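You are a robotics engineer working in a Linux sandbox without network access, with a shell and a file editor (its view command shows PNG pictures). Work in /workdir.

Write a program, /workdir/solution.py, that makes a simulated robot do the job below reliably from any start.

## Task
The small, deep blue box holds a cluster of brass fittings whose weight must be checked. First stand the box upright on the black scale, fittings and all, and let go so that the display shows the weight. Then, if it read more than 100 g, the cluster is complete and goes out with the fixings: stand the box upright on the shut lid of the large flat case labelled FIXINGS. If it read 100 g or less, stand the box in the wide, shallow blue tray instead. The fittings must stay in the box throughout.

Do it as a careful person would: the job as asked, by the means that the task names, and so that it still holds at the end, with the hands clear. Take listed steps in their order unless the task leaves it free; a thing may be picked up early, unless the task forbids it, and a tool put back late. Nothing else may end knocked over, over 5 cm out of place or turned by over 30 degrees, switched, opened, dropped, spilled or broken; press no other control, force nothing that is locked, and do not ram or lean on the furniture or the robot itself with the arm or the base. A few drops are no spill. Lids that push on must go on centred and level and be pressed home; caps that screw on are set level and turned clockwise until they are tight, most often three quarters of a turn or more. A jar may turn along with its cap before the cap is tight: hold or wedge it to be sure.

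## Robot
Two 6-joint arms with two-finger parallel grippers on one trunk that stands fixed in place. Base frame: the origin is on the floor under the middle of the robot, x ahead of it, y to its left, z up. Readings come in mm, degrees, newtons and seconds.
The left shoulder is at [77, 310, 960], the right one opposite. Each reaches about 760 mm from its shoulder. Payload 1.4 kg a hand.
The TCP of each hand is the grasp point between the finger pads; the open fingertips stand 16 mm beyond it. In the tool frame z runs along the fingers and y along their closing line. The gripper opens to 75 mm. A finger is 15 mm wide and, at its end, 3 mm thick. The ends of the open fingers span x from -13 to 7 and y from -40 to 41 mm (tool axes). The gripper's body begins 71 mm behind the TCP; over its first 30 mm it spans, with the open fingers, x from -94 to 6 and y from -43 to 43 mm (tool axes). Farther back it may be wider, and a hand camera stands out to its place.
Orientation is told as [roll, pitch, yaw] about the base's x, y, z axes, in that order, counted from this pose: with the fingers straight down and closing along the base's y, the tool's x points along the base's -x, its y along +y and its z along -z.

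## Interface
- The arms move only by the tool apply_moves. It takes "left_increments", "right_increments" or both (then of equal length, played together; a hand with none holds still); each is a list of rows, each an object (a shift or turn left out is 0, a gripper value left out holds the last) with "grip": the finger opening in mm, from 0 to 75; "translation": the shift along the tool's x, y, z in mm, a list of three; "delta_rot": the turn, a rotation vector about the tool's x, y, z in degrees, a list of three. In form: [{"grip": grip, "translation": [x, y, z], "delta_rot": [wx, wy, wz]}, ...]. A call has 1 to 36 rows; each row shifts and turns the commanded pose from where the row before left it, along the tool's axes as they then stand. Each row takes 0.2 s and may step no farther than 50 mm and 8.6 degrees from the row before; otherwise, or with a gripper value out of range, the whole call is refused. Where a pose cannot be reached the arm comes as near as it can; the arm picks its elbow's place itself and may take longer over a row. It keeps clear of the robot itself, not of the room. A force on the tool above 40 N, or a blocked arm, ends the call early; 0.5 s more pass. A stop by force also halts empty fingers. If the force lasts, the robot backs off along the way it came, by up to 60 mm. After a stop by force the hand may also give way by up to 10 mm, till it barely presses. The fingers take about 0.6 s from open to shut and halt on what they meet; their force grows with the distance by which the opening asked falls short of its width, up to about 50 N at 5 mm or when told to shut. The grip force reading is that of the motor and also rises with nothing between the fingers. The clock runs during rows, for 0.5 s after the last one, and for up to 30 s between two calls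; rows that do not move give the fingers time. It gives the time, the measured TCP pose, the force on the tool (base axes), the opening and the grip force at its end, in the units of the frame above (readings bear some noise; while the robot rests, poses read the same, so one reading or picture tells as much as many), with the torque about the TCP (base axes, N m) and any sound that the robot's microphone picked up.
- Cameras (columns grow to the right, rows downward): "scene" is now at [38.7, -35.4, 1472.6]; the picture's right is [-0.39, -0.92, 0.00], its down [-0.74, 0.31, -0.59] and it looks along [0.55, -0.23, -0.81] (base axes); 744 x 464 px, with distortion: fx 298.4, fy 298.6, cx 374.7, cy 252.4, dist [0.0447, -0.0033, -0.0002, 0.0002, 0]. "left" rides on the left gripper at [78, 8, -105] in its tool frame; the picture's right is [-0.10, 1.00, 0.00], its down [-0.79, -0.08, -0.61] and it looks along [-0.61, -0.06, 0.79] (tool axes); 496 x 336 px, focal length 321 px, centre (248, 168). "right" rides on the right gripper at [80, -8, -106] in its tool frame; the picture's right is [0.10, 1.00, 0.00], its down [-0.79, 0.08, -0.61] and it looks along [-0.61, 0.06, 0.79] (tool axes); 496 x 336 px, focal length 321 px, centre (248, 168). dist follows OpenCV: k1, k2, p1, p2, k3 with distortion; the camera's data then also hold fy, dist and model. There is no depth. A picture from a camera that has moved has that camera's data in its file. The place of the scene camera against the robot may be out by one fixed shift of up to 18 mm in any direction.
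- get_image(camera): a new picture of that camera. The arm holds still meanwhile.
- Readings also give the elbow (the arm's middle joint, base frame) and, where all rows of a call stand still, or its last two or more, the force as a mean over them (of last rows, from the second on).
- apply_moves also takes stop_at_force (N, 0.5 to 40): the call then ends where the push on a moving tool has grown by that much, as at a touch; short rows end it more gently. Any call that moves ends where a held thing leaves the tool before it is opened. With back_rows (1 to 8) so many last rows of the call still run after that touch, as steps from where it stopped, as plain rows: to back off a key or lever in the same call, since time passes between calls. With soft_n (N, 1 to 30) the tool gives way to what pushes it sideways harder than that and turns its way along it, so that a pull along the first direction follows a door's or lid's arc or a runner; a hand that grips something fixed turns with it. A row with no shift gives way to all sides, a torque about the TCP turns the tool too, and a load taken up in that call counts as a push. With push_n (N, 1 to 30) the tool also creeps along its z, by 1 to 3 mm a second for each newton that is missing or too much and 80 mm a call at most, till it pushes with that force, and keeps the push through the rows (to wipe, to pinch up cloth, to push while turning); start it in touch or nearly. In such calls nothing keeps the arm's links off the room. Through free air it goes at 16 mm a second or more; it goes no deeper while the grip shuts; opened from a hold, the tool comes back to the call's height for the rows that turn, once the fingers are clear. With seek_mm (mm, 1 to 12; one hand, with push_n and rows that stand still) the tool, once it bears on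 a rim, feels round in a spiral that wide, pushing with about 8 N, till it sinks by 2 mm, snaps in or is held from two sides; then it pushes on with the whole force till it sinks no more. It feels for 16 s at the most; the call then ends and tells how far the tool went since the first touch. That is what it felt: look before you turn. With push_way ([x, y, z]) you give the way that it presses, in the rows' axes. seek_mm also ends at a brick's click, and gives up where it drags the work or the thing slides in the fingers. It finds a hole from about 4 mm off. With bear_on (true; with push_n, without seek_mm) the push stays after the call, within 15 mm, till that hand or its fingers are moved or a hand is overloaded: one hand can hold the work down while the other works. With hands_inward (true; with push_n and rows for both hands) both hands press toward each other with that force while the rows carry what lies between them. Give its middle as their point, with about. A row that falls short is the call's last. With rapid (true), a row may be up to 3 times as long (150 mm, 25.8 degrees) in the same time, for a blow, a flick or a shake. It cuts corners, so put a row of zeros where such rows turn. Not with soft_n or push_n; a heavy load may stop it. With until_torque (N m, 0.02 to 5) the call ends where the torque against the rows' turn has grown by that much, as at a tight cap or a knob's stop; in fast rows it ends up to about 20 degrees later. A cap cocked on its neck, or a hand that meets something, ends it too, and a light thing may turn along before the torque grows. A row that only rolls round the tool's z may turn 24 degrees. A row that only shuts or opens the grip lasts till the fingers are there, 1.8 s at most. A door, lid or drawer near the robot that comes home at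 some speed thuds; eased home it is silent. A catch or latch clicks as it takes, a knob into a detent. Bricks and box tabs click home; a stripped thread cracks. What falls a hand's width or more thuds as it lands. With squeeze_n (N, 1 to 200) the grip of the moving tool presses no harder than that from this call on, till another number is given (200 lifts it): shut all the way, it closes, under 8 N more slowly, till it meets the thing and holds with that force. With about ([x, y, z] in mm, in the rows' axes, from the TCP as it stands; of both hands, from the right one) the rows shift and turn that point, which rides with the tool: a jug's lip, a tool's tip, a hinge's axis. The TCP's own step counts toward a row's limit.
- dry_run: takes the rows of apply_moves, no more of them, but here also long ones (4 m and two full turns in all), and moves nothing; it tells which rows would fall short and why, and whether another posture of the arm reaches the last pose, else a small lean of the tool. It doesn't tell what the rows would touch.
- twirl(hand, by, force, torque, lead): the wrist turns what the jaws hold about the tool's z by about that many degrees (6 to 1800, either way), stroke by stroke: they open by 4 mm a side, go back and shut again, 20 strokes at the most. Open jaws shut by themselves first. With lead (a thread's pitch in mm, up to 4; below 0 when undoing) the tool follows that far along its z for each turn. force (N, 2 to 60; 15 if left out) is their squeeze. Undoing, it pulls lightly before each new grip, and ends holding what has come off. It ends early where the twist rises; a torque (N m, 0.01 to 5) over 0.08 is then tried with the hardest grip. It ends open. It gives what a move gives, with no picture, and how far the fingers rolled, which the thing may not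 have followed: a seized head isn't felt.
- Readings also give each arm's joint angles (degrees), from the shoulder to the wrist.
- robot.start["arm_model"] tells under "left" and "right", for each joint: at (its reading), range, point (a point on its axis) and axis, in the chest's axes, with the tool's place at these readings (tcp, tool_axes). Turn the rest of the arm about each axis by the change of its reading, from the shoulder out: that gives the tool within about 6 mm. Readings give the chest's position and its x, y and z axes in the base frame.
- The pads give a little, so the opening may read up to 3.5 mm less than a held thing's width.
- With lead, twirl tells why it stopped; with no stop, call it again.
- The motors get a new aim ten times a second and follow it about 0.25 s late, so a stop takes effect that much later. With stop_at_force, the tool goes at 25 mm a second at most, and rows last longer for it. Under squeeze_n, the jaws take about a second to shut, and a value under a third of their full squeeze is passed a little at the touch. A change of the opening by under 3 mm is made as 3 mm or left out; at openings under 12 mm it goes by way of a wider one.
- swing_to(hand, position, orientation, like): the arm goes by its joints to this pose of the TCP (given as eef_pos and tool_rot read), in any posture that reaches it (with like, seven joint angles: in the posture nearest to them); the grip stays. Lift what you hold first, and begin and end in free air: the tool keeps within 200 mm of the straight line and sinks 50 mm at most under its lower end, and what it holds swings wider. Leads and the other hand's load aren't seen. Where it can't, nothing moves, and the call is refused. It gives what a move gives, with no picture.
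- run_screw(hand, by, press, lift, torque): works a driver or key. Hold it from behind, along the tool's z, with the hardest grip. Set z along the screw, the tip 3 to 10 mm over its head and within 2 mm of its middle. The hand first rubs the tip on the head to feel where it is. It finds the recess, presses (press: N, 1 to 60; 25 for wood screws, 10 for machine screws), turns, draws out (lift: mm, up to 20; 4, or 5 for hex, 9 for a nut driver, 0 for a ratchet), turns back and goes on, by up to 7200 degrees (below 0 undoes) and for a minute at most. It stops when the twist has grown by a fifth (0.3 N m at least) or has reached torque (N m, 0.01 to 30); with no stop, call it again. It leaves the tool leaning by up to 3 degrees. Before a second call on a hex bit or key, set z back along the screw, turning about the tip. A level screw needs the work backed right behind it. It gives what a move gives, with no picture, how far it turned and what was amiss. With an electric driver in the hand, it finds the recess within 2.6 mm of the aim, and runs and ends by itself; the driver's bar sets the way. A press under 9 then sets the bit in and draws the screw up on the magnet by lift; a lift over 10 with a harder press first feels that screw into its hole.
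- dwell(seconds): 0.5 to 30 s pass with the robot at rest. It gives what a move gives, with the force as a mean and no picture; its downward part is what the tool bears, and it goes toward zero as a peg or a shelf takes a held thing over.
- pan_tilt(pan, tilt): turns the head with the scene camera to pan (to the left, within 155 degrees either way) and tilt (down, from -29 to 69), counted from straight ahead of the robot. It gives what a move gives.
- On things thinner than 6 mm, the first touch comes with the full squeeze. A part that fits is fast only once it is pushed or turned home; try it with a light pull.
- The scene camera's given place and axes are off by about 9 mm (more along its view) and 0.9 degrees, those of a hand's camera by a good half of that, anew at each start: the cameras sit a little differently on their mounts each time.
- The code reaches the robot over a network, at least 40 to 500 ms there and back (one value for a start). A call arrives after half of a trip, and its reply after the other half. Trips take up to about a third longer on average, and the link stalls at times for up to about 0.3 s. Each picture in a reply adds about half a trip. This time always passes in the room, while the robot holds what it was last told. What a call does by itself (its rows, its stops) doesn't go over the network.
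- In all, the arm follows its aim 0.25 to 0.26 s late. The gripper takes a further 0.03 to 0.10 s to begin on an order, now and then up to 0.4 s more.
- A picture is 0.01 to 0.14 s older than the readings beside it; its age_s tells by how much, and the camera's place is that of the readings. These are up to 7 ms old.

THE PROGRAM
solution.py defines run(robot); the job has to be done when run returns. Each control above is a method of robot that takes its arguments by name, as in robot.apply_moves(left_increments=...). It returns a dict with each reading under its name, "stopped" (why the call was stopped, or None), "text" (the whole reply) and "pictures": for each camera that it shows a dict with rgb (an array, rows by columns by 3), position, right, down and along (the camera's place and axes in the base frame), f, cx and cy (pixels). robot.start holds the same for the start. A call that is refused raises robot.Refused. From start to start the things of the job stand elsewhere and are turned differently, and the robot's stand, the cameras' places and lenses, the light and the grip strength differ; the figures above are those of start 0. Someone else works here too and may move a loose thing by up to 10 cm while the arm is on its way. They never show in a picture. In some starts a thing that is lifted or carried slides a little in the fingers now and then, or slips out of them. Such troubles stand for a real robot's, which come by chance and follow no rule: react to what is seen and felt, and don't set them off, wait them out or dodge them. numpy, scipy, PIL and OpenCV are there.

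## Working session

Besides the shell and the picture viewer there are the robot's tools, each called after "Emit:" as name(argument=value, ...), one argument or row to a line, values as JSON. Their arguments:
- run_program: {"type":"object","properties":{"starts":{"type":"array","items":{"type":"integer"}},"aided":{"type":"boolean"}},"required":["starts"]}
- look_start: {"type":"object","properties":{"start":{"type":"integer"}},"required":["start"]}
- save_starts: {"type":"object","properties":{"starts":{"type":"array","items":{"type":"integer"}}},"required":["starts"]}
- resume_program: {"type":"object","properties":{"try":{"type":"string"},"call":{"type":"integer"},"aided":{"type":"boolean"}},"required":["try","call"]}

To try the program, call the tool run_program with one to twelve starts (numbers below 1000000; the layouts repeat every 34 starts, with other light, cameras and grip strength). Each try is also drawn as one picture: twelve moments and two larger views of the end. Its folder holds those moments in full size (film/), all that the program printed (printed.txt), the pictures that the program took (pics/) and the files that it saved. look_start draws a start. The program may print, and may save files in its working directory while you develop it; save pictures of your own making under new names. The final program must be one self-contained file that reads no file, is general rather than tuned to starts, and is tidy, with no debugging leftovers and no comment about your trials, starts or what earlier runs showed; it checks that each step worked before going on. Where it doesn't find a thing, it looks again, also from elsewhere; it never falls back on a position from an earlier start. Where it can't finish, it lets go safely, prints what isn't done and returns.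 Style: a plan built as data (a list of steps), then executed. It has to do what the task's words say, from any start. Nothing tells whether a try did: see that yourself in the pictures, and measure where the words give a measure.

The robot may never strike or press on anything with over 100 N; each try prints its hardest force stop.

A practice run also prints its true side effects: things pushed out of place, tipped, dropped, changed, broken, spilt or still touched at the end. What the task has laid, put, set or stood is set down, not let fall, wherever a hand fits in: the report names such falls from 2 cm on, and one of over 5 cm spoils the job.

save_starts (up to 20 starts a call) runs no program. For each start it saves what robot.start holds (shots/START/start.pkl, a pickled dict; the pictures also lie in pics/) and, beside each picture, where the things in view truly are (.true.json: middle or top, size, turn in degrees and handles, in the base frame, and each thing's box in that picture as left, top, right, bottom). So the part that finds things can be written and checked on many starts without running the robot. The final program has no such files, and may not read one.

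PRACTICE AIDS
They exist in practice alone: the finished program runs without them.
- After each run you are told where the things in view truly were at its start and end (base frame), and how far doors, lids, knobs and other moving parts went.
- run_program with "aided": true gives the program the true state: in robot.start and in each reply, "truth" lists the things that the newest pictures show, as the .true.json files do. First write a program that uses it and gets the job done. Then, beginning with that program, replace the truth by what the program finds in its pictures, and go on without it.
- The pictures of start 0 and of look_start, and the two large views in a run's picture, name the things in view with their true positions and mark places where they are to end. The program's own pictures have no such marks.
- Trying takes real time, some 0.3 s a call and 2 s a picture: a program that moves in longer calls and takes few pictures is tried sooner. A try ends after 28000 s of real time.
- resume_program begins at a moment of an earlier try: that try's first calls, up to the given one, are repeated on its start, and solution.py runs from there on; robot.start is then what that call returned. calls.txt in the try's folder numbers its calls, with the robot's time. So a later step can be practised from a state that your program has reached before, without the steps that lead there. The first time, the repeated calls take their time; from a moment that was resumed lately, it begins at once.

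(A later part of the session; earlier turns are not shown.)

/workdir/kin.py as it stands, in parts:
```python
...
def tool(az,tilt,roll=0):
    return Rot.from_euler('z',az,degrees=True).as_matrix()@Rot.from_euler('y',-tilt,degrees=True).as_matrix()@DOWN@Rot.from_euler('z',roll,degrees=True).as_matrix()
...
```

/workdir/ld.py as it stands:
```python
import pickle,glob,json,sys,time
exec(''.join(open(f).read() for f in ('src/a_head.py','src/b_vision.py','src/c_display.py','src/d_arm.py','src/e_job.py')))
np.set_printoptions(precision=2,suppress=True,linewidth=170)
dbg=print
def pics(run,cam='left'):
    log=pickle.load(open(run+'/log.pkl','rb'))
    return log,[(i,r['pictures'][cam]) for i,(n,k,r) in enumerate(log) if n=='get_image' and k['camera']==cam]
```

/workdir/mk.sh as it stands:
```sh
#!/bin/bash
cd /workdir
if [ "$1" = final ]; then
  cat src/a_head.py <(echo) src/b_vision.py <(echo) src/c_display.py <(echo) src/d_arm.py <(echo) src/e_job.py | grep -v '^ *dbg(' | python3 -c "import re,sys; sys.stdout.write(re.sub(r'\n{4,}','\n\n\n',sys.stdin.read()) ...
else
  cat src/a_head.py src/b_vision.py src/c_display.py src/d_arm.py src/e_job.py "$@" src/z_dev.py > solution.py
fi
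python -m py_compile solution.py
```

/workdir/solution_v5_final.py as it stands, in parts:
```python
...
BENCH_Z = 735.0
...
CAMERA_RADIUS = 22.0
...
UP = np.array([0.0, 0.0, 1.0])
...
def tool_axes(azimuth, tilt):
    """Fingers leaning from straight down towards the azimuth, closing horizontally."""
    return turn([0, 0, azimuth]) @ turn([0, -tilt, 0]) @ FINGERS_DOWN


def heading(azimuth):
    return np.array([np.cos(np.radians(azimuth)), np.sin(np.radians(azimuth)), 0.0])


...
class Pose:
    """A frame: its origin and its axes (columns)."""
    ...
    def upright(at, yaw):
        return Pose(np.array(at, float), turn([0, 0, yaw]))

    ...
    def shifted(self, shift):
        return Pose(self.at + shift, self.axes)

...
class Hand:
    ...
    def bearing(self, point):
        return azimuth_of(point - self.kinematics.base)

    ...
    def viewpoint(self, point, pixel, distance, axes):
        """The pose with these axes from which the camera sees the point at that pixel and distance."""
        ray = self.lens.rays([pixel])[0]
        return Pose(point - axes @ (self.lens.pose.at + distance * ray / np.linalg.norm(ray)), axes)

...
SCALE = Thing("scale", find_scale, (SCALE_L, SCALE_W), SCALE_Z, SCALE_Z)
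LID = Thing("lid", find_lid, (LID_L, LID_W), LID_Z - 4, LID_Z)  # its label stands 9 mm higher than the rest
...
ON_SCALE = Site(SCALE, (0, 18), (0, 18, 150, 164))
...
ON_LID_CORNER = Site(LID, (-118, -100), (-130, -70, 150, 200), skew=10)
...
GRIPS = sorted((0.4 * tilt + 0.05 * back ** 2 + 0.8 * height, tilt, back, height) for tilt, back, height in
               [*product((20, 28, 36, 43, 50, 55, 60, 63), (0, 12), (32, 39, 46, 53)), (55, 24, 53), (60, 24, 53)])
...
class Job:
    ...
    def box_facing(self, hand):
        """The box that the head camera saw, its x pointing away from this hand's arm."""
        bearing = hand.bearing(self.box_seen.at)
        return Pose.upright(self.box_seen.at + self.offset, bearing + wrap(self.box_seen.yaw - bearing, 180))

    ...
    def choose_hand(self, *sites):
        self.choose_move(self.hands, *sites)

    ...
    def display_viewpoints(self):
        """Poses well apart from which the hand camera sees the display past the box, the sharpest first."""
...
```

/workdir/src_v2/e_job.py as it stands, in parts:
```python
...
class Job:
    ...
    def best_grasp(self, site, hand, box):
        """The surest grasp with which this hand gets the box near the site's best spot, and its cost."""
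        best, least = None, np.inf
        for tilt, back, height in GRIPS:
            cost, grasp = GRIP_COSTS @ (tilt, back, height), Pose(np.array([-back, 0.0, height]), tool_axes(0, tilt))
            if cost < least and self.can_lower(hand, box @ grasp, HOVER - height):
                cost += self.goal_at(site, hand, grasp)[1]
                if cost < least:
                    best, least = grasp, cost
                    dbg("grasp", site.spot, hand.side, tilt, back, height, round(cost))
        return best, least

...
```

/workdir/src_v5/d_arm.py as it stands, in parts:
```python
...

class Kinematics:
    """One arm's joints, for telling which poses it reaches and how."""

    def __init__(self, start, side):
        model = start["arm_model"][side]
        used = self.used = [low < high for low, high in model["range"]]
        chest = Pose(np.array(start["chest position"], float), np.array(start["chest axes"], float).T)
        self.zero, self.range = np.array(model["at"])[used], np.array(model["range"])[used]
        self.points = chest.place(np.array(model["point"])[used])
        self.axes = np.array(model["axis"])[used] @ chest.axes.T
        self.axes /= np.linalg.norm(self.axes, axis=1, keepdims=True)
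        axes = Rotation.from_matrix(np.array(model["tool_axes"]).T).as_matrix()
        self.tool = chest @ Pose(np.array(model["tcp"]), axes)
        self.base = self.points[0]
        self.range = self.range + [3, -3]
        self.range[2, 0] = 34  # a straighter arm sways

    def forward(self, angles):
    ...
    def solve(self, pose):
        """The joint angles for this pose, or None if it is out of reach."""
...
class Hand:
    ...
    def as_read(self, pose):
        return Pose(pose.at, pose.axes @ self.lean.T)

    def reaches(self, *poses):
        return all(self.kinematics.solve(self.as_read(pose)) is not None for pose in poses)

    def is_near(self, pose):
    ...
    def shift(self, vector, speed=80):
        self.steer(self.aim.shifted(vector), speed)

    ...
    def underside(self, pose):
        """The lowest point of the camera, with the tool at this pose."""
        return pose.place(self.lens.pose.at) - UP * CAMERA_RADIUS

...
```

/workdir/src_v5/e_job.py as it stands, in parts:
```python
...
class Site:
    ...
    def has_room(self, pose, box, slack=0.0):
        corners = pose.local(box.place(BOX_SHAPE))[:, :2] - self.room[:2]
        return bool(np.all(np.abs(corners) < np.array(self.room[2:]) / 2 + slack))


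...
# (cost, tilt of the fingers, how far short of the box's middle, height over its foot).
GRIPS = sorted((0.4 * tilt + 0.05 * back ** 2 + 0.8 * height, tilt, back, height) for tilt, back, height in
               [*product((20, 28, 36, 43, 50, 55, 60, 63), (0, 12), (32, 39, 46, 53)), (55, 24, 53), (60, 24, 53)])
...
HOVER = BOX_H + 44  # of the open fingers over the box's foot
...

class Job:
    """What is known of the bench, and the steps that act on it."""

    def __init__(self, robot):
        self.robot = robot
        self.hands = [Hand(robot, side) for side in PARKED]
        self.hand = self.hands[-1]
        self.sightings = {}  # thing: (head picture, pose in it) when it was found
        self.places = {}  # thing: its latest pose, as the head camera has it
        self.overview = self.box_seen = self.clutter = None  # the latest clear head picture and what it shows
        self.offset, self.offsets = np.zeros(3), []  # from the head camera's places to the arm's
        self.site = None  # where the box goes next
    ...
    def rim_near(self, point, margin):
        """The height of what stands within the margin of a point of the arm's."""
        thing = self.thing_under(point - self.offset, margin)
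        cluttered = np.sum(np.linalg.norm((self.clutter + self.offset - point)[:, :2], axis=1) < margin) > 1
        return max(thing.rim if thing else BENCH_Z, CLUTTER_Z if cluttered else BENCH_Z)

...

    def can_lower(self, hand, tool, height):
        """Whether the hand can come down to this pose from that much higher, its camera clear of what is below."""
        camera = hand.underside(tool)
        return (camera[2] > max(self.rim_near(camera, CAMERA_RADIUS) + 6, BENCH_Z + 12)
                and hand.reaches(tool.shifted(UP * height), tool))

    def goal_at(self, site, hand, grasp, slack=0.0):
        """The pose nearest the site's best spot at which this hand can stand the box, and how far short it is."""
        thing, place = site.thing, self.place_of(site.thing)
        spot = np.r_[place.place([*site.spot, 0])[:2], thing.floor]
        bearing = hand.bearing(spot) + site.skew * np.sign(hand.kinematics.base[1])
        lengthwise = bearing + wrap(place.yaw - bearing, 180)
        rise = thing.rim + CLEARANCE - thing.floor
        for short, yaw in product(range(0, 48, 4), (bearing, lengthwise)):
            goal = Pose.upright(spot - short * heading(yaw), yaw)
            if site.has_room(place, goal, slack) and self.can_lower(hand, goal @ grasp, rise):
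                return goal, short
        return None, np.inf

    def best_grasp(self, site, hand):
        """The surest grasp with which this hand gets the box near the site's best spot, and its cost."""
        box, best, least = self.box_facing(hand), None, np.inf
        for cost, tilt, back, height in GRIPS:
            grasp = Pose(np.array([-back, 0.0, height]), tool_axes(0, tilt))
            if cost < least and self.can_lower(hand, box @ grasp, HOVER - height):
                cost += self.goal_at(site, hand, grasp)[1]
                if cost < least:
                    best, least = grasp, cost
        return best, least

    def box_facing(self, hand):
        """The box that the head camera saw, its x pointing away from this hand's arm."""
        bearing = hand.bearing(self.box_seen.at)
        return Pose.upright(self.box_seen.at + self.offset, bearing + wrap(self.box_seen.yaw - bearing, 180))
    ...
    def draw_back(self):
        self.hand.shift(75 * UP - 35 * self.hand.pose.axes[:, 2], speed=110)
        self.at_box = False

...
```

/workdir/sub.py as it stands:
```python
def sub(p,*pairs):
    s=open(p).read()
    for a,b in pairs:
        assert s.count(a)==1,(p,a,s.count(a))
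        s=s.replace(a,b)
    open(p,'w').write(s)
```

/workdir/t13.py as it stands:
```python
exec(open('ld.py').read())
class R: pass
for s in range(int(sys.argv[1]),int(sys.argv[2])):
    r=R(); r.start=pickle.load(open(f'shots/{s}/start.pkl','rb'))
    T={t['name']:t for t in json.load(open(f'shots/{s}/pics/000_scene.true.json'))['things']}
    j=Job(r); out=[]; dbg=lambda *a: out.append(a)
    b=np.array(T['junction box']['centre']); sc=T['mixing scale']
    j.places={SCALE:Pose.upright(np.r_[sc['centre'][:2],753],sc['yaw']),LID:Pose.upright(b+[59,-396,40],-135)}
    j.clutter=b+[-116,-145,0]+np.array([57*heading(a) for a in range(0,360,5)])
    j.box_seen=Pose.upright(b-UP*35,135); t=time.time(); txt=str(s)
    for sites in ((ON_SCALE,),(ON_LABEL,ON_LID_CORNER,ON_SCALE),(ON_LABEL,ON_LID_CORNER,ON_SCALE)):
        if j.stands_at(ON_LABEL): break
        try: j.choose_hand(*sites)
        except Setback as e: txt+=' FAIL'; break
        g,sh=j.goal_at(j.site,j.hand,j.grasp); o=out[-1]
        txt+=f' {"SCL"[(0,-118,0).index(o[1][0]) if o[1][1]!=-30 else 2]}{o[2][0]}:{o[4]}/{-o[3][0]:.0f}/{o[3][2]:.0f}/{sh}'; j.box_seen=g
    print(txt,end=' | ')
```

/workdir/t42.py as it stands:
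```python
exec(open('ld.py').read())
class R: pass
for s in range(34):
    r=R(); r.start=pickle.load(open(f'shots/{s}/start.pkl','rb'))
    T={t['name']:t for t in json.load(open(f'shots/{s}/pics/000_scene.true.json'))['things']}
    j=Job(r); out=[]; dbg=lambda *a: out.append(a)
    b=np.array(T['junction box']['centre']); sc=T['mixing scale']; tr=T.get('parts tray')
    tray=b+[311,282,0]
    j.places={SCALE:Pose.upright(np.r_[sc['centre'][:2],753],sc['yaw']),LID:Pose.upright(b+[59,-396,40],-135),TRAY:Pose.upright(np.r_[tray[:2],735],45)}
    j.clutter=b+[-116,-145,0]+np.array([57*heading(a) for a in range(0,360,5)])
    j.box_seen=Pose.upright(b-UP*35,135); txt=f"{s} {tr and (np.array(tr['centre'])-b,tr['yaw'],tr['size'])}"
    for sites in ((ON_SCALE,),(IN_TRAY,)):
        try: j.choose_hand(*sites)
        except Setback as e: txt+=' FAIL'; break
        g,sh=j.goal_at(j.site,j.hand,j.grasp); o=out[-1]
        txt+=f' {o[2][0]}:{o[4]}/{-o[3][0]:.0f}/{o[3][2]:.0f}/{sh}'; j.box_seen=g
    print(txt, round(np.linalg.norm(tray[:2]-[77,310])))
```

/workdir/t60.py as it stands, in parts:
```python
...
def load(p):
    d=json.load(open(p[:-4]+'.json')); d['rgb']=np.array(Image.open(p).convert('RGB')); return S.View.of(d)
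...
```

```bash
cd /workdir && sed -n 1,4p src/d_arm.py && sed -n 70,78p src/d_arm.py && python3 - <<'EOF'
from sub import sub
sub('src/d_arm.py',
('''class Kinematics:
''','''ELBOW = 2
LEAST_BEND, EASY_BEND = 34.0, 45.0  # of the elbow: the straighter the arm, the more it sways


class Kinematics:
'''),
('        self.range[2, 0] = 34  # a straighter arm sways\n','        self.range[ELBOW, 0] = LEAST_BEND\n'),
('''    def reaches(self, *poses):
        return all(self.kinematics.solve(self.as_read(pose)) is not None for pose in poses)
''','''    def strain(self, *poses):
        """The cost of stretching the arm to these poses: 0 in easy reach, infinite out of reach."""
        bend = EASY_BEND
        for pose in poses:
            angles = self.kinematics.solve(self.as_read(pose))
            if angles is None:
                return np.inf
            bend = min(bend, angles[ELBOW])
        return 2 * (EASY_BEND - bend)

    def reaches(self, pose):
        return self.strain(pose) == 0
'''))
sub('src/e_job.py',
('''    def can_lower(self, hand, tool, height):
        """Whether the hand can come down to this pose from that much higher, its camera clear of what is below."""
        camera = hand.underside(tool)
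        return (camera[2] > max(self.rim_near(camera, CAMERA_RADIUS) + 6, BENCH_Z + 12)
                and hand.reaches(tool.shifted(UP * height), tool))
''','''    def effort(self, hand, tool, height):
        """The cost of coming down to this pose from that much higher and drawing back; the camera must stay clear."""
        camera = hand.underside(tool)
        if camera[2] <= max(self.rim_near(camera, CAMERA_RADIUS) + 6, BENCH_Z + 12):
            return np.inf
        return hand.strain(tool.shifted(UP * height), tool, tool.shifted(way_back(tool)))
'''),
('''        """The pose nearest the site's best spot at which this hand can stand the box, and how far short it is."""''',
 '''        """Where near the site's best spot this hand can stand the box, and the cost of falling short or stretching."""'''),
('''        for short, yaw in product(range(0, 48, 4), (bearing, lengthwise)):
            goal = Pose.upright(spot - short * heading(yaw), yaw)
            if site.has_room(place, goal, slack) and self.can_lower(hand, goal @ grasp, rise):
                return goal, short
        return None, np.inf
''','''        best, least = None, np.inf
        for short, yaw in product(range(0, 48, 4), (bearing, lengthwise)):
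            goal = Pose.upright(spot - short * heading(yaw), yaw)
            if short < least and site.has_room(place, goal, slack):
                cost = short + self.effort(hand, goal @ grasp, rise)
                if cost < least:
                    best, least = goal, cost
        return best, least
'''),
('''            if cost < least and self.can_lower(hand, box @ grasp, HOVER - height):
                cost += self.goal_at(site, hand, grasp)[1]
                if cost < least:
                    best, least = grasp, cost
''','''            if cost < least:
                cost += self.effort(hand, box @ grasp, HOVER - height)
            if cost < least:
                cost += self.goal_at(site, hand, grasp)[1]
            if cost < least:
                best, least = grasp, cost
'''),
('self.hand.shift(75 * UP - 35 * self.hand.pose.axes[:, 2], speed=110)','self.hand.shift(way_back(self.hand.pose), speed=110)'),
('''

class Job:
''','''

def way_back(tool):
    """The shift that takes the open fingers clear of the box."""
    return 75 * UP - 35 * tool.axes[:, 2]


class Job:
'''))
EOF
sed -i 's/{o\[3\]\[2\]:.0f}\/{sh}/{o[3][2]:.0f}\/{sh:.0f}/; s/print(txt,end=/print(txt,f"{time.time()-t:.0f}s",end=/' t13.py
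(python3 t13.py 0 17 > a.txt & python3 t13.py 17 34 > b.txt; wait); cat a.txt b.txt | tr '|' '\n' > plan_new.txt; paste -d'#' plan_34.txt plan_new.txt | awk -F'#' '{printf "%-55s %s\n",$1,$2}'
```

```text
# ---------------------------------------------------------------- the arm

class Kinematics:

    def as_read(self, pose):
        return Pose(pose.at, pose.axes @ self.lean.T)

    def reaches(self, *poses):
        return all(self.kinematics.solve(self.as_read(pose)) is not None for pose in poses)

    def is_near(self, pose):
        return np.linalg.norm(self.pose.at - pose.at) < 35
0 Sl:36/-0/32/0 Cl:50/-0/32/0 Lr:28/-0/32/0             0 Sl:36/-0/32/0 Cl:50/-0/32/4 Lr:28/-0/32/0 1s 
 1 Sl:20/-0/32/0 Ll:50/12/32/0                           1 Sl:20/-0/32/0 Ll:55/-0/39/4 1s 
 2 Sl:50/-0/32/0 Cl:50/-0/32/0 Lr:28/-0/32/0             2 Sl:50/-0/32/5 Cl:50/12/32/0 Lr:28/-0/32/0 1s 
 3 Sl:36/-0/32/0 Cl:50/-0/32/0 Lr:36/-0/32/0             3 Sl:43/-0/32/0 Cl:50/12/32/0 Lr:43/-0/32/0 1s 
 4 Sl:50/-0/32/0 Ll:60/12/46/20                          4 Sl:50/-0/32/0 Cl:55/-0/39/0 Lr:55/-0/39/0 1s 
 5 Sl:36/-0/32/0 Cl:60/12/46/4 Lr:43/-0/32/0             5 Sl:36/-0/32/0 Cl:63/12/53/5 Lr:50/-0/32/0 1s 
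 6 Sl:36/-0/32/0 Cl:50/-0/32/0 Lr:36/-0/32/0             6 Sl:36/-0/32/0 Cl:50/12/32/0 Lr:43/-0/32/0 1s 
 7 Sl:36/-0/32/0 Cl:50/-0/32/0 Lr:43/-0/32/0             7 Sl:43/-0/32/0 Cl:50/12/32/0 Lr:43/-0/32/0 1s 
 8 Sl:28/-0/32/0 Ll:60/12/32/20                          8 Sl:36/-0/32/0 Ll:60/12/32/25 1s 
 9 Sl:43/-0/32/0 Cl:60/12/32/0 Lr:43/-0/32/0             9 Sl:50/-0/32/0 Cl:63/12/39/3 Lr:50/-0/32/0 1s 
 10 Sl:20/-0/32/0 Ll:50/12/32/0                          10 Sl:28/-0/32/0 Ll:55/-0/39/4 0s 
 11 Sl:43/-0/32/0 Ll:60/12/32/20                         11 Sl:43/-0/32/0 Ll:60/12/32/23 1s 
 12 Sl:36/-0/32/0 Ll:60/12/39/20                         12 Sl:36/-0/32/0 Cl:55/-0/32/0 Lr:43/-0/32/0 1s 
 13 Sl:36/-0/32/0 Cl:50/-0/32/0 Lr:36/-0/32/0            13 Sl:36/-0/32/0 Cl:50/12/32/0 Lr:43/-0/32/0 1s 
 14 Sl:43/-0/32/0 Cl:50/-0/32/0 Lr:36/-0/32/0            14 Sl:50/-0/32/0 Cl:50/12/32/0 Lr:43/-0/32/0 1s 
 15 Sl:28/-0/32/0 Ll:50/12/32/0                          15 Sl:28/-0/32/2 Ll:55/-0/39/4 0s 
 16 Sl:50/12/32/0 Cl:63/12/46/0 Lr:55/-0/39/0            16 Sl:50/12/32/7 Cl:63/12/46/12 Lr:55/-0/39/0 1s 
 17 Sl:50/-0/32/0 Cl:63/12/53/4 Lr:55/-0/39/0            17 Sl:50/-0/32/5 Cl:63/12/53/12 Lr:55/-0/39/0 1s 
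 18 Sl:20/-0/32/0 Ll:60/12/39/20                         18 Sl:28/-0/32/0 Cl:55/-0/32/0 Lr:28/-0/32/0 1s 
 19 Sl:43/-0/32/0 Cl:63/-0/46/0 Lr:36/-0/32/0            19 Sl:43/-0/32/0 Cl:63/12/46/0 Lr:36/-0/32/0 1s 
 20 Sl:28/-0/32/0 Ll:60/12/39/20                         20 Sl:28/-0/32/0 Cl:55/-0/32/0 Lr:28/-0/32/0 1s 
 21 Sl:36/-0/32/0 Ll:60/12/39/20                         21 Sl:36/-0/32/0 Cl:55/-0/32/0 Lr:28/-0/32/0 1s 
 22 Sl:43/-0/32/0 Cl:60/12/46/4 Lr:43/-0/32/0            22 Sl:43/-0/32/2 Cl:63/12/53/5 Lr:50/-0/32/0 1s 
 23 Sl:28/-0/32/0 Ll:60/12/39/20                         23 Sl:28/-0/32/0 Cl:55/-0/32/0 Lr:28/-0/32/0 1s 
 24 Sl:36/-0/32/0 Ll:50/12/32/0                          24 Sl:43/-0/32/0 Ll:55/-0/39/4 0s 
 25 Sl:28/-0/32/0 Ll:50/12/32/0                          25 Sl:28/-0/32/0 Ll:55/-0/39/4 0s 
 26 Sl:43/-0/32/0 Ll:50/12/32/0                          26 Sl:43/-0/32/0 Ll:55/-0/39/4 0s 
 27 Sl:43/-0/32/0 Cl:50/-0/32/0 Lr:28/-0/32/0            27 Sl:43/-0/32/0 Cl:50/-0/32/4 Lr:28/-0/32/0 1s 
 28 Sl:50/-0/32/0 Cl:60/12/39/0 Lr:43/-0/32/0            28 Sl:50/-0/32/0 Cl:63/12/46/4 Lr:50/-0/32/0 1s 
 29 Sl:36/-0/32/0 Ll:50/12/32/0                          29 Sl:36/-0/32/0 Ll:55/-0/39/4 0s 
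 30 Sl:36/-0/32/0 Ll:60/12/39/20                         30 Sl:36/-0/32/0 Cl:55/-0/32/0 Lr:28/-0/32/0 1s 
 31 Sl:28/-0/32/0 Cl:60/12/46/0 Lr:36/-0/32/0            31 Sl:36/-0/32/0 Cl:63/12/53/0 Lr:36/-0/32/0 1s 
 32 Sl:43/-0/32/0 Cl:50/-0/32/0 Lr:36/-0/32/0            32 Sl:43/-0/32/0 Cl:50/12/32/0 Lr:43/-0/32/0 1s 
 33 Sl:50/-0/32/0 Ll:60/12/39/20                         33 Sl:50/-0/32/0 Cl:55/-0/32/0 Lr:43/-0/32/0 1s 
                                                         
```

```bash
cd /workdir && python3 - <<'EOF'
from sub import sub
sub('src/d_arm.py',('return 2 * (EASY_BEND - bend)','return 0.15 * (EASY_BEND - bend) ** 2'),
('''the arm

ELBOW = 2''','''the arm

ELBOW = 2'''))
EOF
cat > t65.py <<'EOF'
exec(open('ld.py').read())
class R: pass
dbg=lambda *a:None
for s in map(int,sys.argv[1:]):
    r=R(); r.start=pickle.load(open(f'shots/{s}/start.pkl','rb'))
    T={t['name']:t for t in json.load(open(f'shots/{s}/pics/000_scene.true.json'))['things']}
    j=Job(r)
    b=np.array(T['junction box']['centre']); sc=T['mixing scale']
    j.places={SCALE:Pose.upright(np.r_[sc['centre'][:2],753],sc['yaw']),LID:Pose.upright(b+[59,-396,40],-135)}
    j.clutter=b+[-116,-145,0]+np.array([57*heading(a) for a in range(0,360,5)])
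    j.box_seen=Pose.upright(b-UP*35,135); j.choose_hand(ON_SCALE); j.box_seen=j.goal_at(j.site,j.hand,j.grasp)[0]
    h=j.hand; box=j.box_facing(h); o=[]
    for cost,tilt,back,height in GRIPS:
        g=Pose(np.array([-back,0.,height]),tool_axes(0,tilt)); e=j.effort(h,box@g,HOVER-height)
        if e<np.inf:
            goal,c=j.goal_at(ON_LID_CORNER,h,g)
            if goal: o.append((round(cost+e+c,1),f'{tilt}/{back}/{height} pick{e:.0f} goal{c:.0f} strain{j.effort(h,goal@g,46):.0f}'))
    print(s,sorted(o)[:6])
EOF
python3 t65.py 5 16 17 19 22 28 31; (python3 t13.py 0 17 > a.txt & python3 t13.py 17 34 > b.txt; wait); cat a.txt b.txt | tr '|' '\n' > plan_new.txt; paste -d'#' plan_34.txt plan_new.txt | awk -F'#' '{printf "%-55s %s\n",$1,$2}'
```

```text
5 [(np.float64(76.8), '63/12/53 pick0 goal2 strain2'), (np.float64(78.9), '60/12/46 pick0 goal11 strain3'), (np.float64(81.6), '63/0/53 pick0 goal14 strain2'), (np.float64(86.4), '60/12/53 pick0 goal13 strain1'), (np.float64(86.8), '60/0/46 pick0 goal26 strain10'), (np.float64(96.0), '60/24/53 pick0 goal1 strain1')]
16 [(np.float64(77.3), '63/12/46 pick0 goal8 strain4'), (np.float64(79.3), '60/12/39 pick0 goal17 strain1'), (np.float64(84.0), '63/12/53 pick0 goal9 strain1'), (np.float64(85.9), '60/12/46 pick0 goal18 strain2'), (np.float64(89.7), '63/0/53 pick0 goal22 strain6'), (np.float64(93.2), '60/12/53 pick0 goal20 strain4')]
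17 [(np.float64(84.0), '63/12/53 pick0 goal9 strain1'), (np.float64(85.9), '60/12/46 pick0 goal18 strain2'), (np.float64(89.7), '63/0/53 pick0 goal22 strain6'), (np.float64(93.1), '60/12/53 pick0 goal20 strain4'), (np.float64(102.7), '60/24/53 pick0 goal8 strain4')]
19 [(np.float64(67.7), '60/12/39 pick0 goal5 strain1'), (69.2, '63/12/46 pick0 goal0 strain0'), (np.float64(70.8), '63/0/46 pick0 goal9 strain1'), (np.float64(72.5), '60/0/39 pick0 goal17 strain1'), (np.float64(74.5), '60/12/46 pick0 goal7 strain3'), (np.float64(74.8), '63/12/53 pick0 goal0 strain0')]
22 [(np.float64(76.7), '63/12/53 pick0 goal2 strain2'), (np.float64(78.8), '60/12/46 pick0 goal11 strain3'), (np.float64(81.5), '63/0/53 pick0 goal14 strain2'), (np.float64(86.3), '60/12/53 pick0 goal13 strain1'), (np.float64(86.6), '60/0/46 pick0 goal26 strain10'), (np.float64(95.9), '60/24/53 pick0 goal1 strain1')]
28 [(np.float64(70.0), '63/12/46 pick0 goal1 strain1'), (np.float64(71.8), '60/12/39 pick0 goal9 strain1'), (np.float64(76.6), '63/12/53 pick0 goal2 strain2'), (np.float64(78.7), '60/12/46 pick0 goal11 strain3'), (np.float64(81.4), '63/0/53 pick0 goal14 strain2'), (np.float64(86.2), '60/0/46 pick0 goal25 strain9')]
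31 [(np.float64(74.4), '60/12/46 pick0 goal6 strain2'), (np.float64(74.8), '63/12/53 pick0 goal0 strain0'), (np.float64(77.2), '63/0/53 pick0 goal10 strain2'), (np.float64(79.2), '60/0/46 pick0 goal18 strain2'), (np.float64(81.9), '60/12/53 pick0 goal8 strain4'), (np.float64(86.7), '60/0/53 pick0 goal20 strain4')]
0 Sl:36/-0/32/0 Cl:50/-0/32/0 Lr:28/-0/32/0             0 Sl:36/-0/32/0 Cl:50/-0/32/2 Lr:28/-0/32/0 1s 
 1 Sl:20/-0/32/0 Ll:50/12/32/0                           1 Sl:20/-0/32/0 Ll:55/-0/39/2 1s 
 2 Sl:50/-0/32/0 Cl:50/-0/32/0 Lr:28/-0/32/0             2 Sl:50/-0/32/2 Cl:50/12/32/0 Lr:28/-0/32/0 1s 
 3 Sl:36/-0/32/0 Cl:50/-0/32/0 Lr:36/-0/32/0             3 Sl:43/-0/32/0 Ll:60/12/46/23 1s 
 4 Sl:50/-0/32/0 Ll:60/12/46/20                          4 Sl:50/-0/32/0 Ll:60/12/46/23 1s 
 5 Sl:36/-0/32/0 Cl:60/12/46/4 Lr:43/-0/32/0             5 Sl:36/-0/32/0 Cl:63/12/53/2 Lr:50/-0/32/0 1s 
 6 Sl:36/-0/32/0 Cl:50/-0/32/0 Lr:36/-0/32/0             6 Sl:36/-0/32/0 Ll:60/12/46/23 1s 
 7 Sl:36/-0/32/0 Cl:50/-0/32/0 Lr:43/-0/32/0             7 Sl:36/-0/32/2 Ll:60/12/46/23 1s 
 8 Sl:28/-0/32/0 Ll:60/12/32/20                          8 Sl:28/-0/32/2 Ll:60/12/32/21 1s 
 9 Sl:43/-0/32/0 Cl:60/12/32/0 Lr:43/-0/32/0             9 Sl:43/-0/32/2 Cl:63/12/39/0 Lr:50/-0/32/0 1s 
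 10 Sl:20/-0/32/0 Ll:50/12/32/0                          10 Sl:28/-0/32/0 Ll:55/-0/39/2 0s 
 11 Sl:43/-0/32/0 Ll:60/12/32/20                         11 Sl:43/-0/32/0 Ll:60/12/32/20 1s 
 12 Sl:36/-0/32/0 Ll:60/12/39/20                         12 Sl:36/-0/32/0 Ll:60/12/39/22 1s 
 13 Sl:36/-0/32/0 Cl:50/-0/32/0 Lr:36/-0/32/0            13 Sl:36/-0/32/0 Ll:60/12/46/23 1s 
 14 Sl:43/-0/32/0 Cl:50/-0/32/0 Lr:36/-0/32/0            14 Sl:50/-0/32/0 Ll:60/12/46/23 1s 
 15 Sl:28/-0/32/0 Ll:50/12/32/0                          15 Sl:28/-0/32/0 Ll:55/-0/39/1 0s 
 16 Sl:50/12/32/0 Cl:63/12/46/0 Lr:55/-0/39/0            16 Sl:50/12/32/4 Cl:63/12/46/8 Lr:55/-0/39/0 1s 
 17 Sl:50/-0/32/0 Cl:63/12/53/4 Lr:55/-0/39/0            17 Sl:50/-0/32/2 Cl:63/12/53/9 Lr:55/-0/39/0 1s 
 18 Sl:20/-0/32/0 Ll:60/12/39/20                         18 Sl:28/-0/32/0 Cl:50/-0/32/2 Lr:28/-0/32/0 1s 
 19 Sl:43/-0/32/0 Cl:63/-0/46/0 Lr:36/-0/32/0            19 Sl:43/-0/32/0 Cl:60/12/39/5 Lr:36/-0/32/0 1s 
 20 Sl:28/-0/32/0 Ll:60/12/39/20                         20 Sl:28/-0/32/0 Cl:50/-0/32/2 Lr:28/-0/32/0 1s 
 21 Sl:36/-0/32/0 Ll:60/12/39/20                         21 Sl:36/-0/32/0 Cl:50/-0/32/2 Lr:28/-0/32/0 1s 
 22 Sl:43/-0/32/0 Cl:60/12/46/4 Lr:43/-0/32/0            22 Sl:43/-0/32/0 Cl:63/12/53/2 Lr:43/-0/32/0 1s 
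 23 Sl:28/-0/32/0 Ll:60/12/39/20                         23 Sl:28/-0/32/0 Cl:50/-0/32/2 Lr:28/-0/32/0 1s 
 24 Sl:36/-0/32/0 Ll:50/12/32/0                          24 Sl:36/-0/32/1 Ll:55/-0/39/2 0s 
 25 Sl:28/-0/32/0 Ll:50/12/32/0                          25 Sl:28/-0/32/0 Ll:55/-0/39/1 0s 
 26 Sl:43/-0/32/0 Ll:50/12/32/0                          26 Sl:43/-0/32/0 Ll:55/-0/39/1 0s 
 27 Sl:43/-0/32/0 Cl:50/-0/32/0 Lr:28/-0/32/0            27 Sl:43/-0/32/0 Cl:50/-0/32/2 Lr:28/-0/32/0 1s 
 28 Sl:50/-0/32/0 Cl:60/12/39/0 Lr:43/-0/32/0            28 Sl:50/-0/32/0 Cl:63/12/46/1 Lr:43/-0/32/0 1s 
 29 Sl:36/-0/32/0 Ll:50/12/32/0                          29 Sl:36/-0/32/0 Ll:55/-0/39/1 0s 
 30 Sl:36/-0/32/0 Ll:60/12/39/20                         30 Sl:36/-0/32/0 Cl:50/-0/32/2 Lr:28/-0/32/0 1s 
 31 Sl:28/-0/32/0 Cl:60/12/46/0 Lr:36/-0/32/0            31 Sl:28/-0/32/3 Cl:60/12/46/6 Lr:36/-0/32/0 1s 
 32 Sl:43/-0/32/0 Cl:50/-0/32/0 Lr:36/-0/32/0            32 Sl:43/-0/32/0 Ll:60/12/46/23 1s 
 33 Sl:50/-0/32/0 Ll:60/12/39/20                         33 Sl:50/-0/32/0 Ll:60/12/39/22 1s 
                                                         
```

```bash
cd /workdir && sed -i 's/0.05 \* back \*\* 2 + 0.8 \* height/0.05 * back ** 2 + 1.2 * height/' src/e_job.py && (python3 t13.py 0 17 > a.txt & python3 t13.py 17 34 > b.txt; wait); cat a.txt b.txt | tr '|' '\n' > plan_new.txt; paste -d'#' plan_34.txt plan_new.txt | awk -F'#' '{printf "%-55s %s\n",$1,$2}'; python3 t42.py | awk '{print $1, $(NF-2), $(NF-1), $NF}' | grep -v FAIL | tr '\n' ';'; grep -ln "display_viewpoints" t*.py
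```

```text
0 Sl:36/-0/32/0 Cl:50/-0/32/0 Lr:28/-0/32/0             0 Sl:36/-0/32/0 Cl:50/-0/32/2 Lr:28/-0/32/0 1s 
 1 Sl:20/-0/32/0 Ll:50/12/32/0                           1 Sl:20/-0/32/0 Ll:55/-0/39/2 0s 
 2 Sl:50/-0/32/0 Cl:50/-0/32/0 Lr:28/-0/32/0             2 Sl:50/-0/32/2 Cl:50/12/32/0 Lr:28/-0/32/0 1s 
 3 Sl:36/-0/32/0 Cl:50/-0/32/0 Lr:36/-0/32/0             3 Sl:43/-0/32/0 Cl:50/-0/32/6 Lr:43/-0/32/0 1s 
 4 Sl:50/-0/32/0 Ll:60/12/46/20                          4 Sl:50/-0/32/0 Cl:50/12/32/3 Lr:50/12/32/0 1s 
 5 Sl:36/-0/32/0 Cl:60/12/46/4 Lr:43/-0/32/0             5 Sl:36/-0/32/0 Cl:60/12/46/11 Lr:43/-0/32/0 1s 
 6 Sl:36/-0/32/0 Cl:50/-0/32/0 Lr:36/-0/32/0             6 Sl:36/-0/32/0 Cl:50/-0/32/6 Lr:43/-0/32/0 1s 
 7 Sl:36/-0/32/0 Cl:50/-0/32/0 Lr:43/-0/32/0             7 Sl:36/-0/32/2 Cl:50/-0/32/6 Lr:43/-0/32/0 1s 
 8 Sl:28/-0/32/0 Ll:60/12/32/20                          8 Sl:28/-0/32/2 Ll:60/12/32/21 1s 
 9 Sl:43/-0/32/0 Cl:60/12/32/0 Lr:43/-0/32/0             9 Sl:43/-0/32/2 Cl:60/12/32/9 Lr:43/-0/32/0 1s 
 10 Sl:20/-0/32/0 Ll:50/12/32/0                          10 Sl:28/-0/32/0 Ll:55/-0/39/2 0s 
 11 Sl:43/-0/32/0 Ll:60/12/32/20                         11 Sl:43/-0/32/0 Ll:60/12/32/20 1s 
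 12 Sl:36/-0/32/0 Ll:60/12/39/20                         12 Sl:36/-0/32/0 Ll:60/12/39/22 1s 
 13 Sl:36/-0/32/0 Cl:50/-0/32/0 Lr:36/-0/32/0            13 Sl:36/-0/32/0 Cl:50/-0/32/6 Lr:43/-0/32/0 1s 
 14 Sl:43/-0/32/0 Cl:50/-0/32/0 Lr:36/-0/32/0            14 Sl:50/-0/32/0 Cl:50/-0/32/6 Lr:43/-0/32/0 1s 
 15 Sl:28/-0/32/0 Ll:50/12/32/0                          15 Sl:28/-0/32/0 Ll:55/-0/39/1 0s 
 16 Sl:50/12/32/0 Cl:63/12/46/0 Lr:55/-0/39/0            16 Sl:50/12/32/4 Cl:60/12/39/17 Lr:55/-0/39/0 1s 
 17 Sl:50/-0/32/0 Cl:63/12/53/4 Lr:55/-0/39/0            17 Sl:50/-0/32/2 Cl:60/12/46/18 Lr:50/12/32/0 1s 
 18 Sl:20/-0/32/0 Ll:60/12/39/20                         18 Sl:28/-0/32/0 Cl:50/-0/32/2 Lr:28/-0/32/0 1s 
 19 Sl:43/-0/32/0 Cl:63/-0/46/0 Lr:36/-0/32/0            19 Sl:43/-0/32/0 Cl:60/12/39/5 Lr:36/-0/32/0 1s 
 20 Sl:28/-0/32/0 Ll:60/12/39/20                         20 Sl:28/-0/32/0 Cl:50/-0/32/2 Lr:28/-0/32/0 1s 
 21 Sl:36/-0/32/0 Ll:60/12/39/20                         21 Sl:36/-0/32/0 Cl:50/-0/32/2 Lr:28/-0/32/0 1s 
 22 Sl:43/-0/32/0 Cl:60/12/46/4 Lr:43/-0/32/0            22 Sl:43/-0/32/0 Cl:60/12/46/11 Lr:43/-0/32/0 1s 
 23 Sl:28/-0/32/0 Ll:60/12/39/20                         23 Sl:28/-0/32/0 Cl:50/-0/32/2 Lr:28/-0/32/0 1s 
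 24 Sl:36/-0/32/0 Ll:50/12/32/0                          24 Sl:36/-0/32/1 Ll:55/-0/39/2 0s 
 25 Sl:28/-0/32/0 Ll:50/12/32/0                          25 Sl:28/-0/32/0 Ll:55/-0/39/1 0s 
 26 Sl:43/-0/32/0 Ll:50/12/32/0                          26 Sl:43/-0/32/0 Ll:55/-0/39/1 0s 
 27 Sl:43/-0/32/0 Cl:50/-0/32/0 Lr:28/-0/32/0            27 Sl:43/-0/32/0 Cl:50/-0/32/2 Lr:28/-0/32/0 1s 
 28 Sl:50/-0/32/0 Cl:60/12/39/0 Lr:43/-0/32/0            28 Sl:50/-0/32/0 Cl:60/12/39/9 Lr:43/-0/32/0 1s 
 29 Sl:36/-0/32/0 Ll:50/12/32/0                          29 Sl:36/-0/32/0 Ll:55/-0/39/1 0s 
 30 Sl:36/-0/32/0 Ll:60/12/39/20                         30 Sl:36/-0/32/0 Cl:50/-0/32/2 Lr:28/-0/32/0 1s 
 31 Sl:28/-0/32/0 Cl:60/12/46/0 Lr:36/-0/32/0            31 Sl:28/-0/32/3 Cl:60/12/46/6 Lr:36/-0/32/0 1s 
 32 Sl:43/-0/32/0 Cl:50/-0/32/0 Lr:36/-0/32/0            32 Sl:43/-0/32/0 Cl:50/-0/32/6 Lr:43/-0/32/0 1s 
 33 Sl:50/-0/32/0 Ll:60/12/39/20                         33 Sl:50/-0/32/0 Ll:60/12/39/22 0s 
                                                         
0 l:36/-0/32/0.0 l:60/12/46/0.0 718;1 l:20/-0/32/0.0 l:60/12/53/4.811541362254867 728;2 l:50/-0/32/2.3021212843573107 l:60/12/53/0.0 718;10 l:28/-0/32/0.0 l:55/24/53/11.288275984623365 728;15 l:28/-0/32/0.1503486109846491 l:60/12/53/4.997861278738483 728;18 l:28/-0/32/0.0 l:63/-0/53/0.0 718;20 l:28/-0/32/0.0 l:60/12/53/0.0 718;21 l:36/-0/32/0.0 l:60/12/53/0.0 718;23 l:28/-0/32/0.0 l:55/24/53/0.3660982643407888 718;24 l:36/-0/32/0.6810745862143736 l:60/12/53/4.962724168845612 728;25 l:28/-0/32/0.0 l:60/12/53/4.823540101069057 728;27 l:43/-0/32/0.0 l:60/12/53/0.0 718;29 l:36/-0/32/0.0 l:60/12/53/4.688018160973717 728;30 l:36/-0/32/0.0 l:60/12/53/0.0 718;
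```

```bash
cd /workdir && cat > t66.py <<'EOF'
exec(open('ld.py').read())
class R: pass
for s in range(int(sys.argv[1]),int(sys.argv[2])):
    r=R(); r.start=pickle.load(open(f'shots/{s}/start.pkl','rb'))
    T={t['name']:t for t in json.load(open(f'shots/{s}/pics/000_scene.true.json'))['things']}
    j=Job(r); out=[]; dbg=lambda *a: out.append(a)
    b=np.array(T['junction box']['centre']); sc=T['mixing scale']
    j.places={SCALE:Pose.upright(np.r_[sc['centre'][:2],753],sc['yaw']),LID:Pose.upright(b+[59,-396,40],-135)}
    j.clutter=b+[-116,-145,0]+np.array([57*heading(a) for a in range(0,360,5)])
    j.box_seen=Pose.upright(b-UP*35,135); j.choose_hand(ON_SCALE); j.box=j.box_seen=j.goal_at(j.site,j.hand,j.grasp)[0]
    h=j.hand; h.reply=dict(h.reply); txt=f'{s}'
    for EASY_BEND in (34.,45.):
        out.clear(); list(islice(j.display_viewpoints(),6)); txt+='  '+' '.join(f'{o[1]:.2f}' for o in out)
    mid=j.box.at+UP*35
    txt+=' sight '+str(next((t for t in range(15,60,5) if h.reaches(h.viewpoint(mid,(248,110),250,tool_axes(h.bearing(mid),t)))),None))
    print(txt,flush=True)
EOF
(python3 t66.py 0 17 > a.txt & python3 t66.py 17 34 > b.txt; wait); cat a.txt b.txt; ./mk.sh
```

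```text
0  1.22 1.15 1.08 1.08 1.07 1.06  1.22 1.15 1.08 1.08 1.07 1.06 sight 25
1  1.28 1.20 1.18 1.16 1.15 1.12  1.28 1.20 1.18 1.16 1.15 1.12 sight 15
2  1.24 1.22 1.21 1.20 1.19 1.17  1.24 1.22 1.21 1.20 1.19 1.17 sight 35
3  1.32 1.31 1.25 1.25 1.25 1.24  1.32 1.31 1.25 1.25 1.24 1.22 sight 25
4  1.26 1.24 1.23 1.21 1.20 1.17  1.26 1.24 1.23 1.21 1.20 1.17 sight 30
5  1.18 1.14 1.06 1.03 0.99 0.99  1.18 1.14 1.06 1.03 0.99 0.99 sight 25
6  1.18 1.11 1.06 1.01 0.99 0.99  1.18 1.11 1.06 1.01 0.99 0.99 sight 25
7  1.18 1.11 1.05 1.00 0.99 0.99  1.18 1.11 1.05 1.00 0.99 0.99 sight 25
8  1.29 1.26 1.25 1.21 1.19 1.16  1.29 1.25 1.22 1.19 1.16 1.11 sight 20
9  1.32 1.32 1.28 1.28 1.25 1.21  1.32 1.32 1.28 1.28 1.25 1.21 sight 30
10  1.32 1.31 1.29 1.27 1.26 1.24  1.31 1.29 1.27 1.26 1.23 1.16 sight 15
11  1.32 1.32 1.32 1.32 1.31 1.31  1.32 1.32 1.32 1.32 1.31 1.30 sight 25
12  1.20 1.14 1.08 1.07 1.06 0.99  1.20 1.14 1.08 1.07 1.06 0.99 sight 25
13  1.26 1.25 1.23 1.19 1.19 1.19  1.26 1.25 1.23 1.19 1.19 1.19 sight 25
14  1.24 1.23 1.21 1.20 1.19 1.17  1.24 1.23 1.21 1.20 1.17 1.17 sight 30
15  1.32 1.32 1.32 1.31 1.28 1.28  1.32 1.32 1.31 1.28 1.26 1.25 sight 20
16  1.08 0.93 0.90 0.89 0.88 0.83  1.08 0.93 0.90 0.89 0.88 0.83 sight 35
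17  1.27 1.26 1.21 1.19 1.19 1.17  1.27 1.26 1.21 1.19 1.19 1.15 sight 35
18  1.27 1.23 1.23 1.15 1.12 1.12  1.27 1.23 1.23 1.15 1.12 1.12 sight 15
19  1.16 1.08 0.99 0.98 0.98 0.97  0.92 0.90 0.85 0.76 0.72 0.72 sight 25
20  1.32 1.29 1.25 1.24 1.20 1.16  1.32 1.29 1.25 1.24 1.20 1.16 sight 15
21  1.32 1.32 1.32 1.32 1.31 1.30  1.32 1.32 1.32 1.32 1.28 1.25 sight 25
22  1.26 1.23 1.22 1.21 1.21 1.20  1.26 1.23 1.22 1.21 1.21 1.20 sight 30
23  1.20 1.20 1.16 1.13 1.11 1.06  1.20 1.13 1.11 1.06 1.04 1.01 sight 20
24  1.19 1.16 1.08 1.06 1.06 1.01  1.19 1.16 1.08 1.06 1.06 1.01 sight 25
25  1.31 1.31 1.26 1.26 1.20 1.16  1.31 1.31 1.26 1.26 1.20 1.16 sight 20
26  1.26 1.24 1.23 1.23 1.23 1.23  1.26 1.24 1.23 1.23 1.23 1.21 sight 25
27  1.18 1.12 1.06 1.03 0.99 0.99  1.15 1.12 1.03 0.99 0.99 0.96 sight 25
28  0.99 0.94 0.89 0.86 0.85 0.83  0.99 0.94 0.89 0.86 0.85 0.83 sight 30
29  1.31 1.26 1.24 1.18 1.16 1.09  1.26 1.18 1.16 1.09 1.08 1.06 sight 25
30  1.16 1.12 1.09 1.09 1.01 0.99  1.16 1.12 1.09 1.09 1.01 0.99 sight 25
31  1.25 1.24 1.23 1.12 1.11 1.11  1.24 1.23 1.12 1.12 1.11 1.09 sight 20
32  1.24 1.23 1.22 1.19 1.19 1.19  1.24 1.23 1.22 1.19 1.19 1.19 sight 25
33  1.32 1.32 1.32 1.31 1.28 1.25  1.32 1.32 1.32 1.31 1.28 1.25 sight 30
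```

```bash
cd /workdir && python3 - <<'EOF'
from sub import sub
sub('src/d_arm.py',('return self.strain(pose) == 0','return self.strain(pose) < 6'))
EOF
python3 t66.py 19 20; python3 t66.py 27 30; ./mk.sh; sed -n 1,10p src/d_arm.py
```

```text
19  1.16 1.08 0.99 0.98 0.98 0.97  1.07 1.03 0.95 0.95 0.92 0.90 sight 25
27  1.18 1.12 1.06 1.03 0.99 0.99  1.18 1.12 1.06 1.03 0.99 0.99 sight 25
28  0.99 0.94 0.89 0.86 0.85 0.83  0.99 0.94 0.89 0.86 0.85 0.83 sight 30
29  1.31 1.26 1.24 1.18 1.16 1.09  1.26 1.18 1.16 1.09 1.08 1.06 sight 25

# ---------------------------------------------------------------- the arm

ELBOW = 2
LEAST_BEND, EASY_BEND = 34.0, 45.0  # of the elbow: the straighter the arm, the more it sways


class Kinematics:
    """One arm's joints, for telling which poses it reaches and how."""
```

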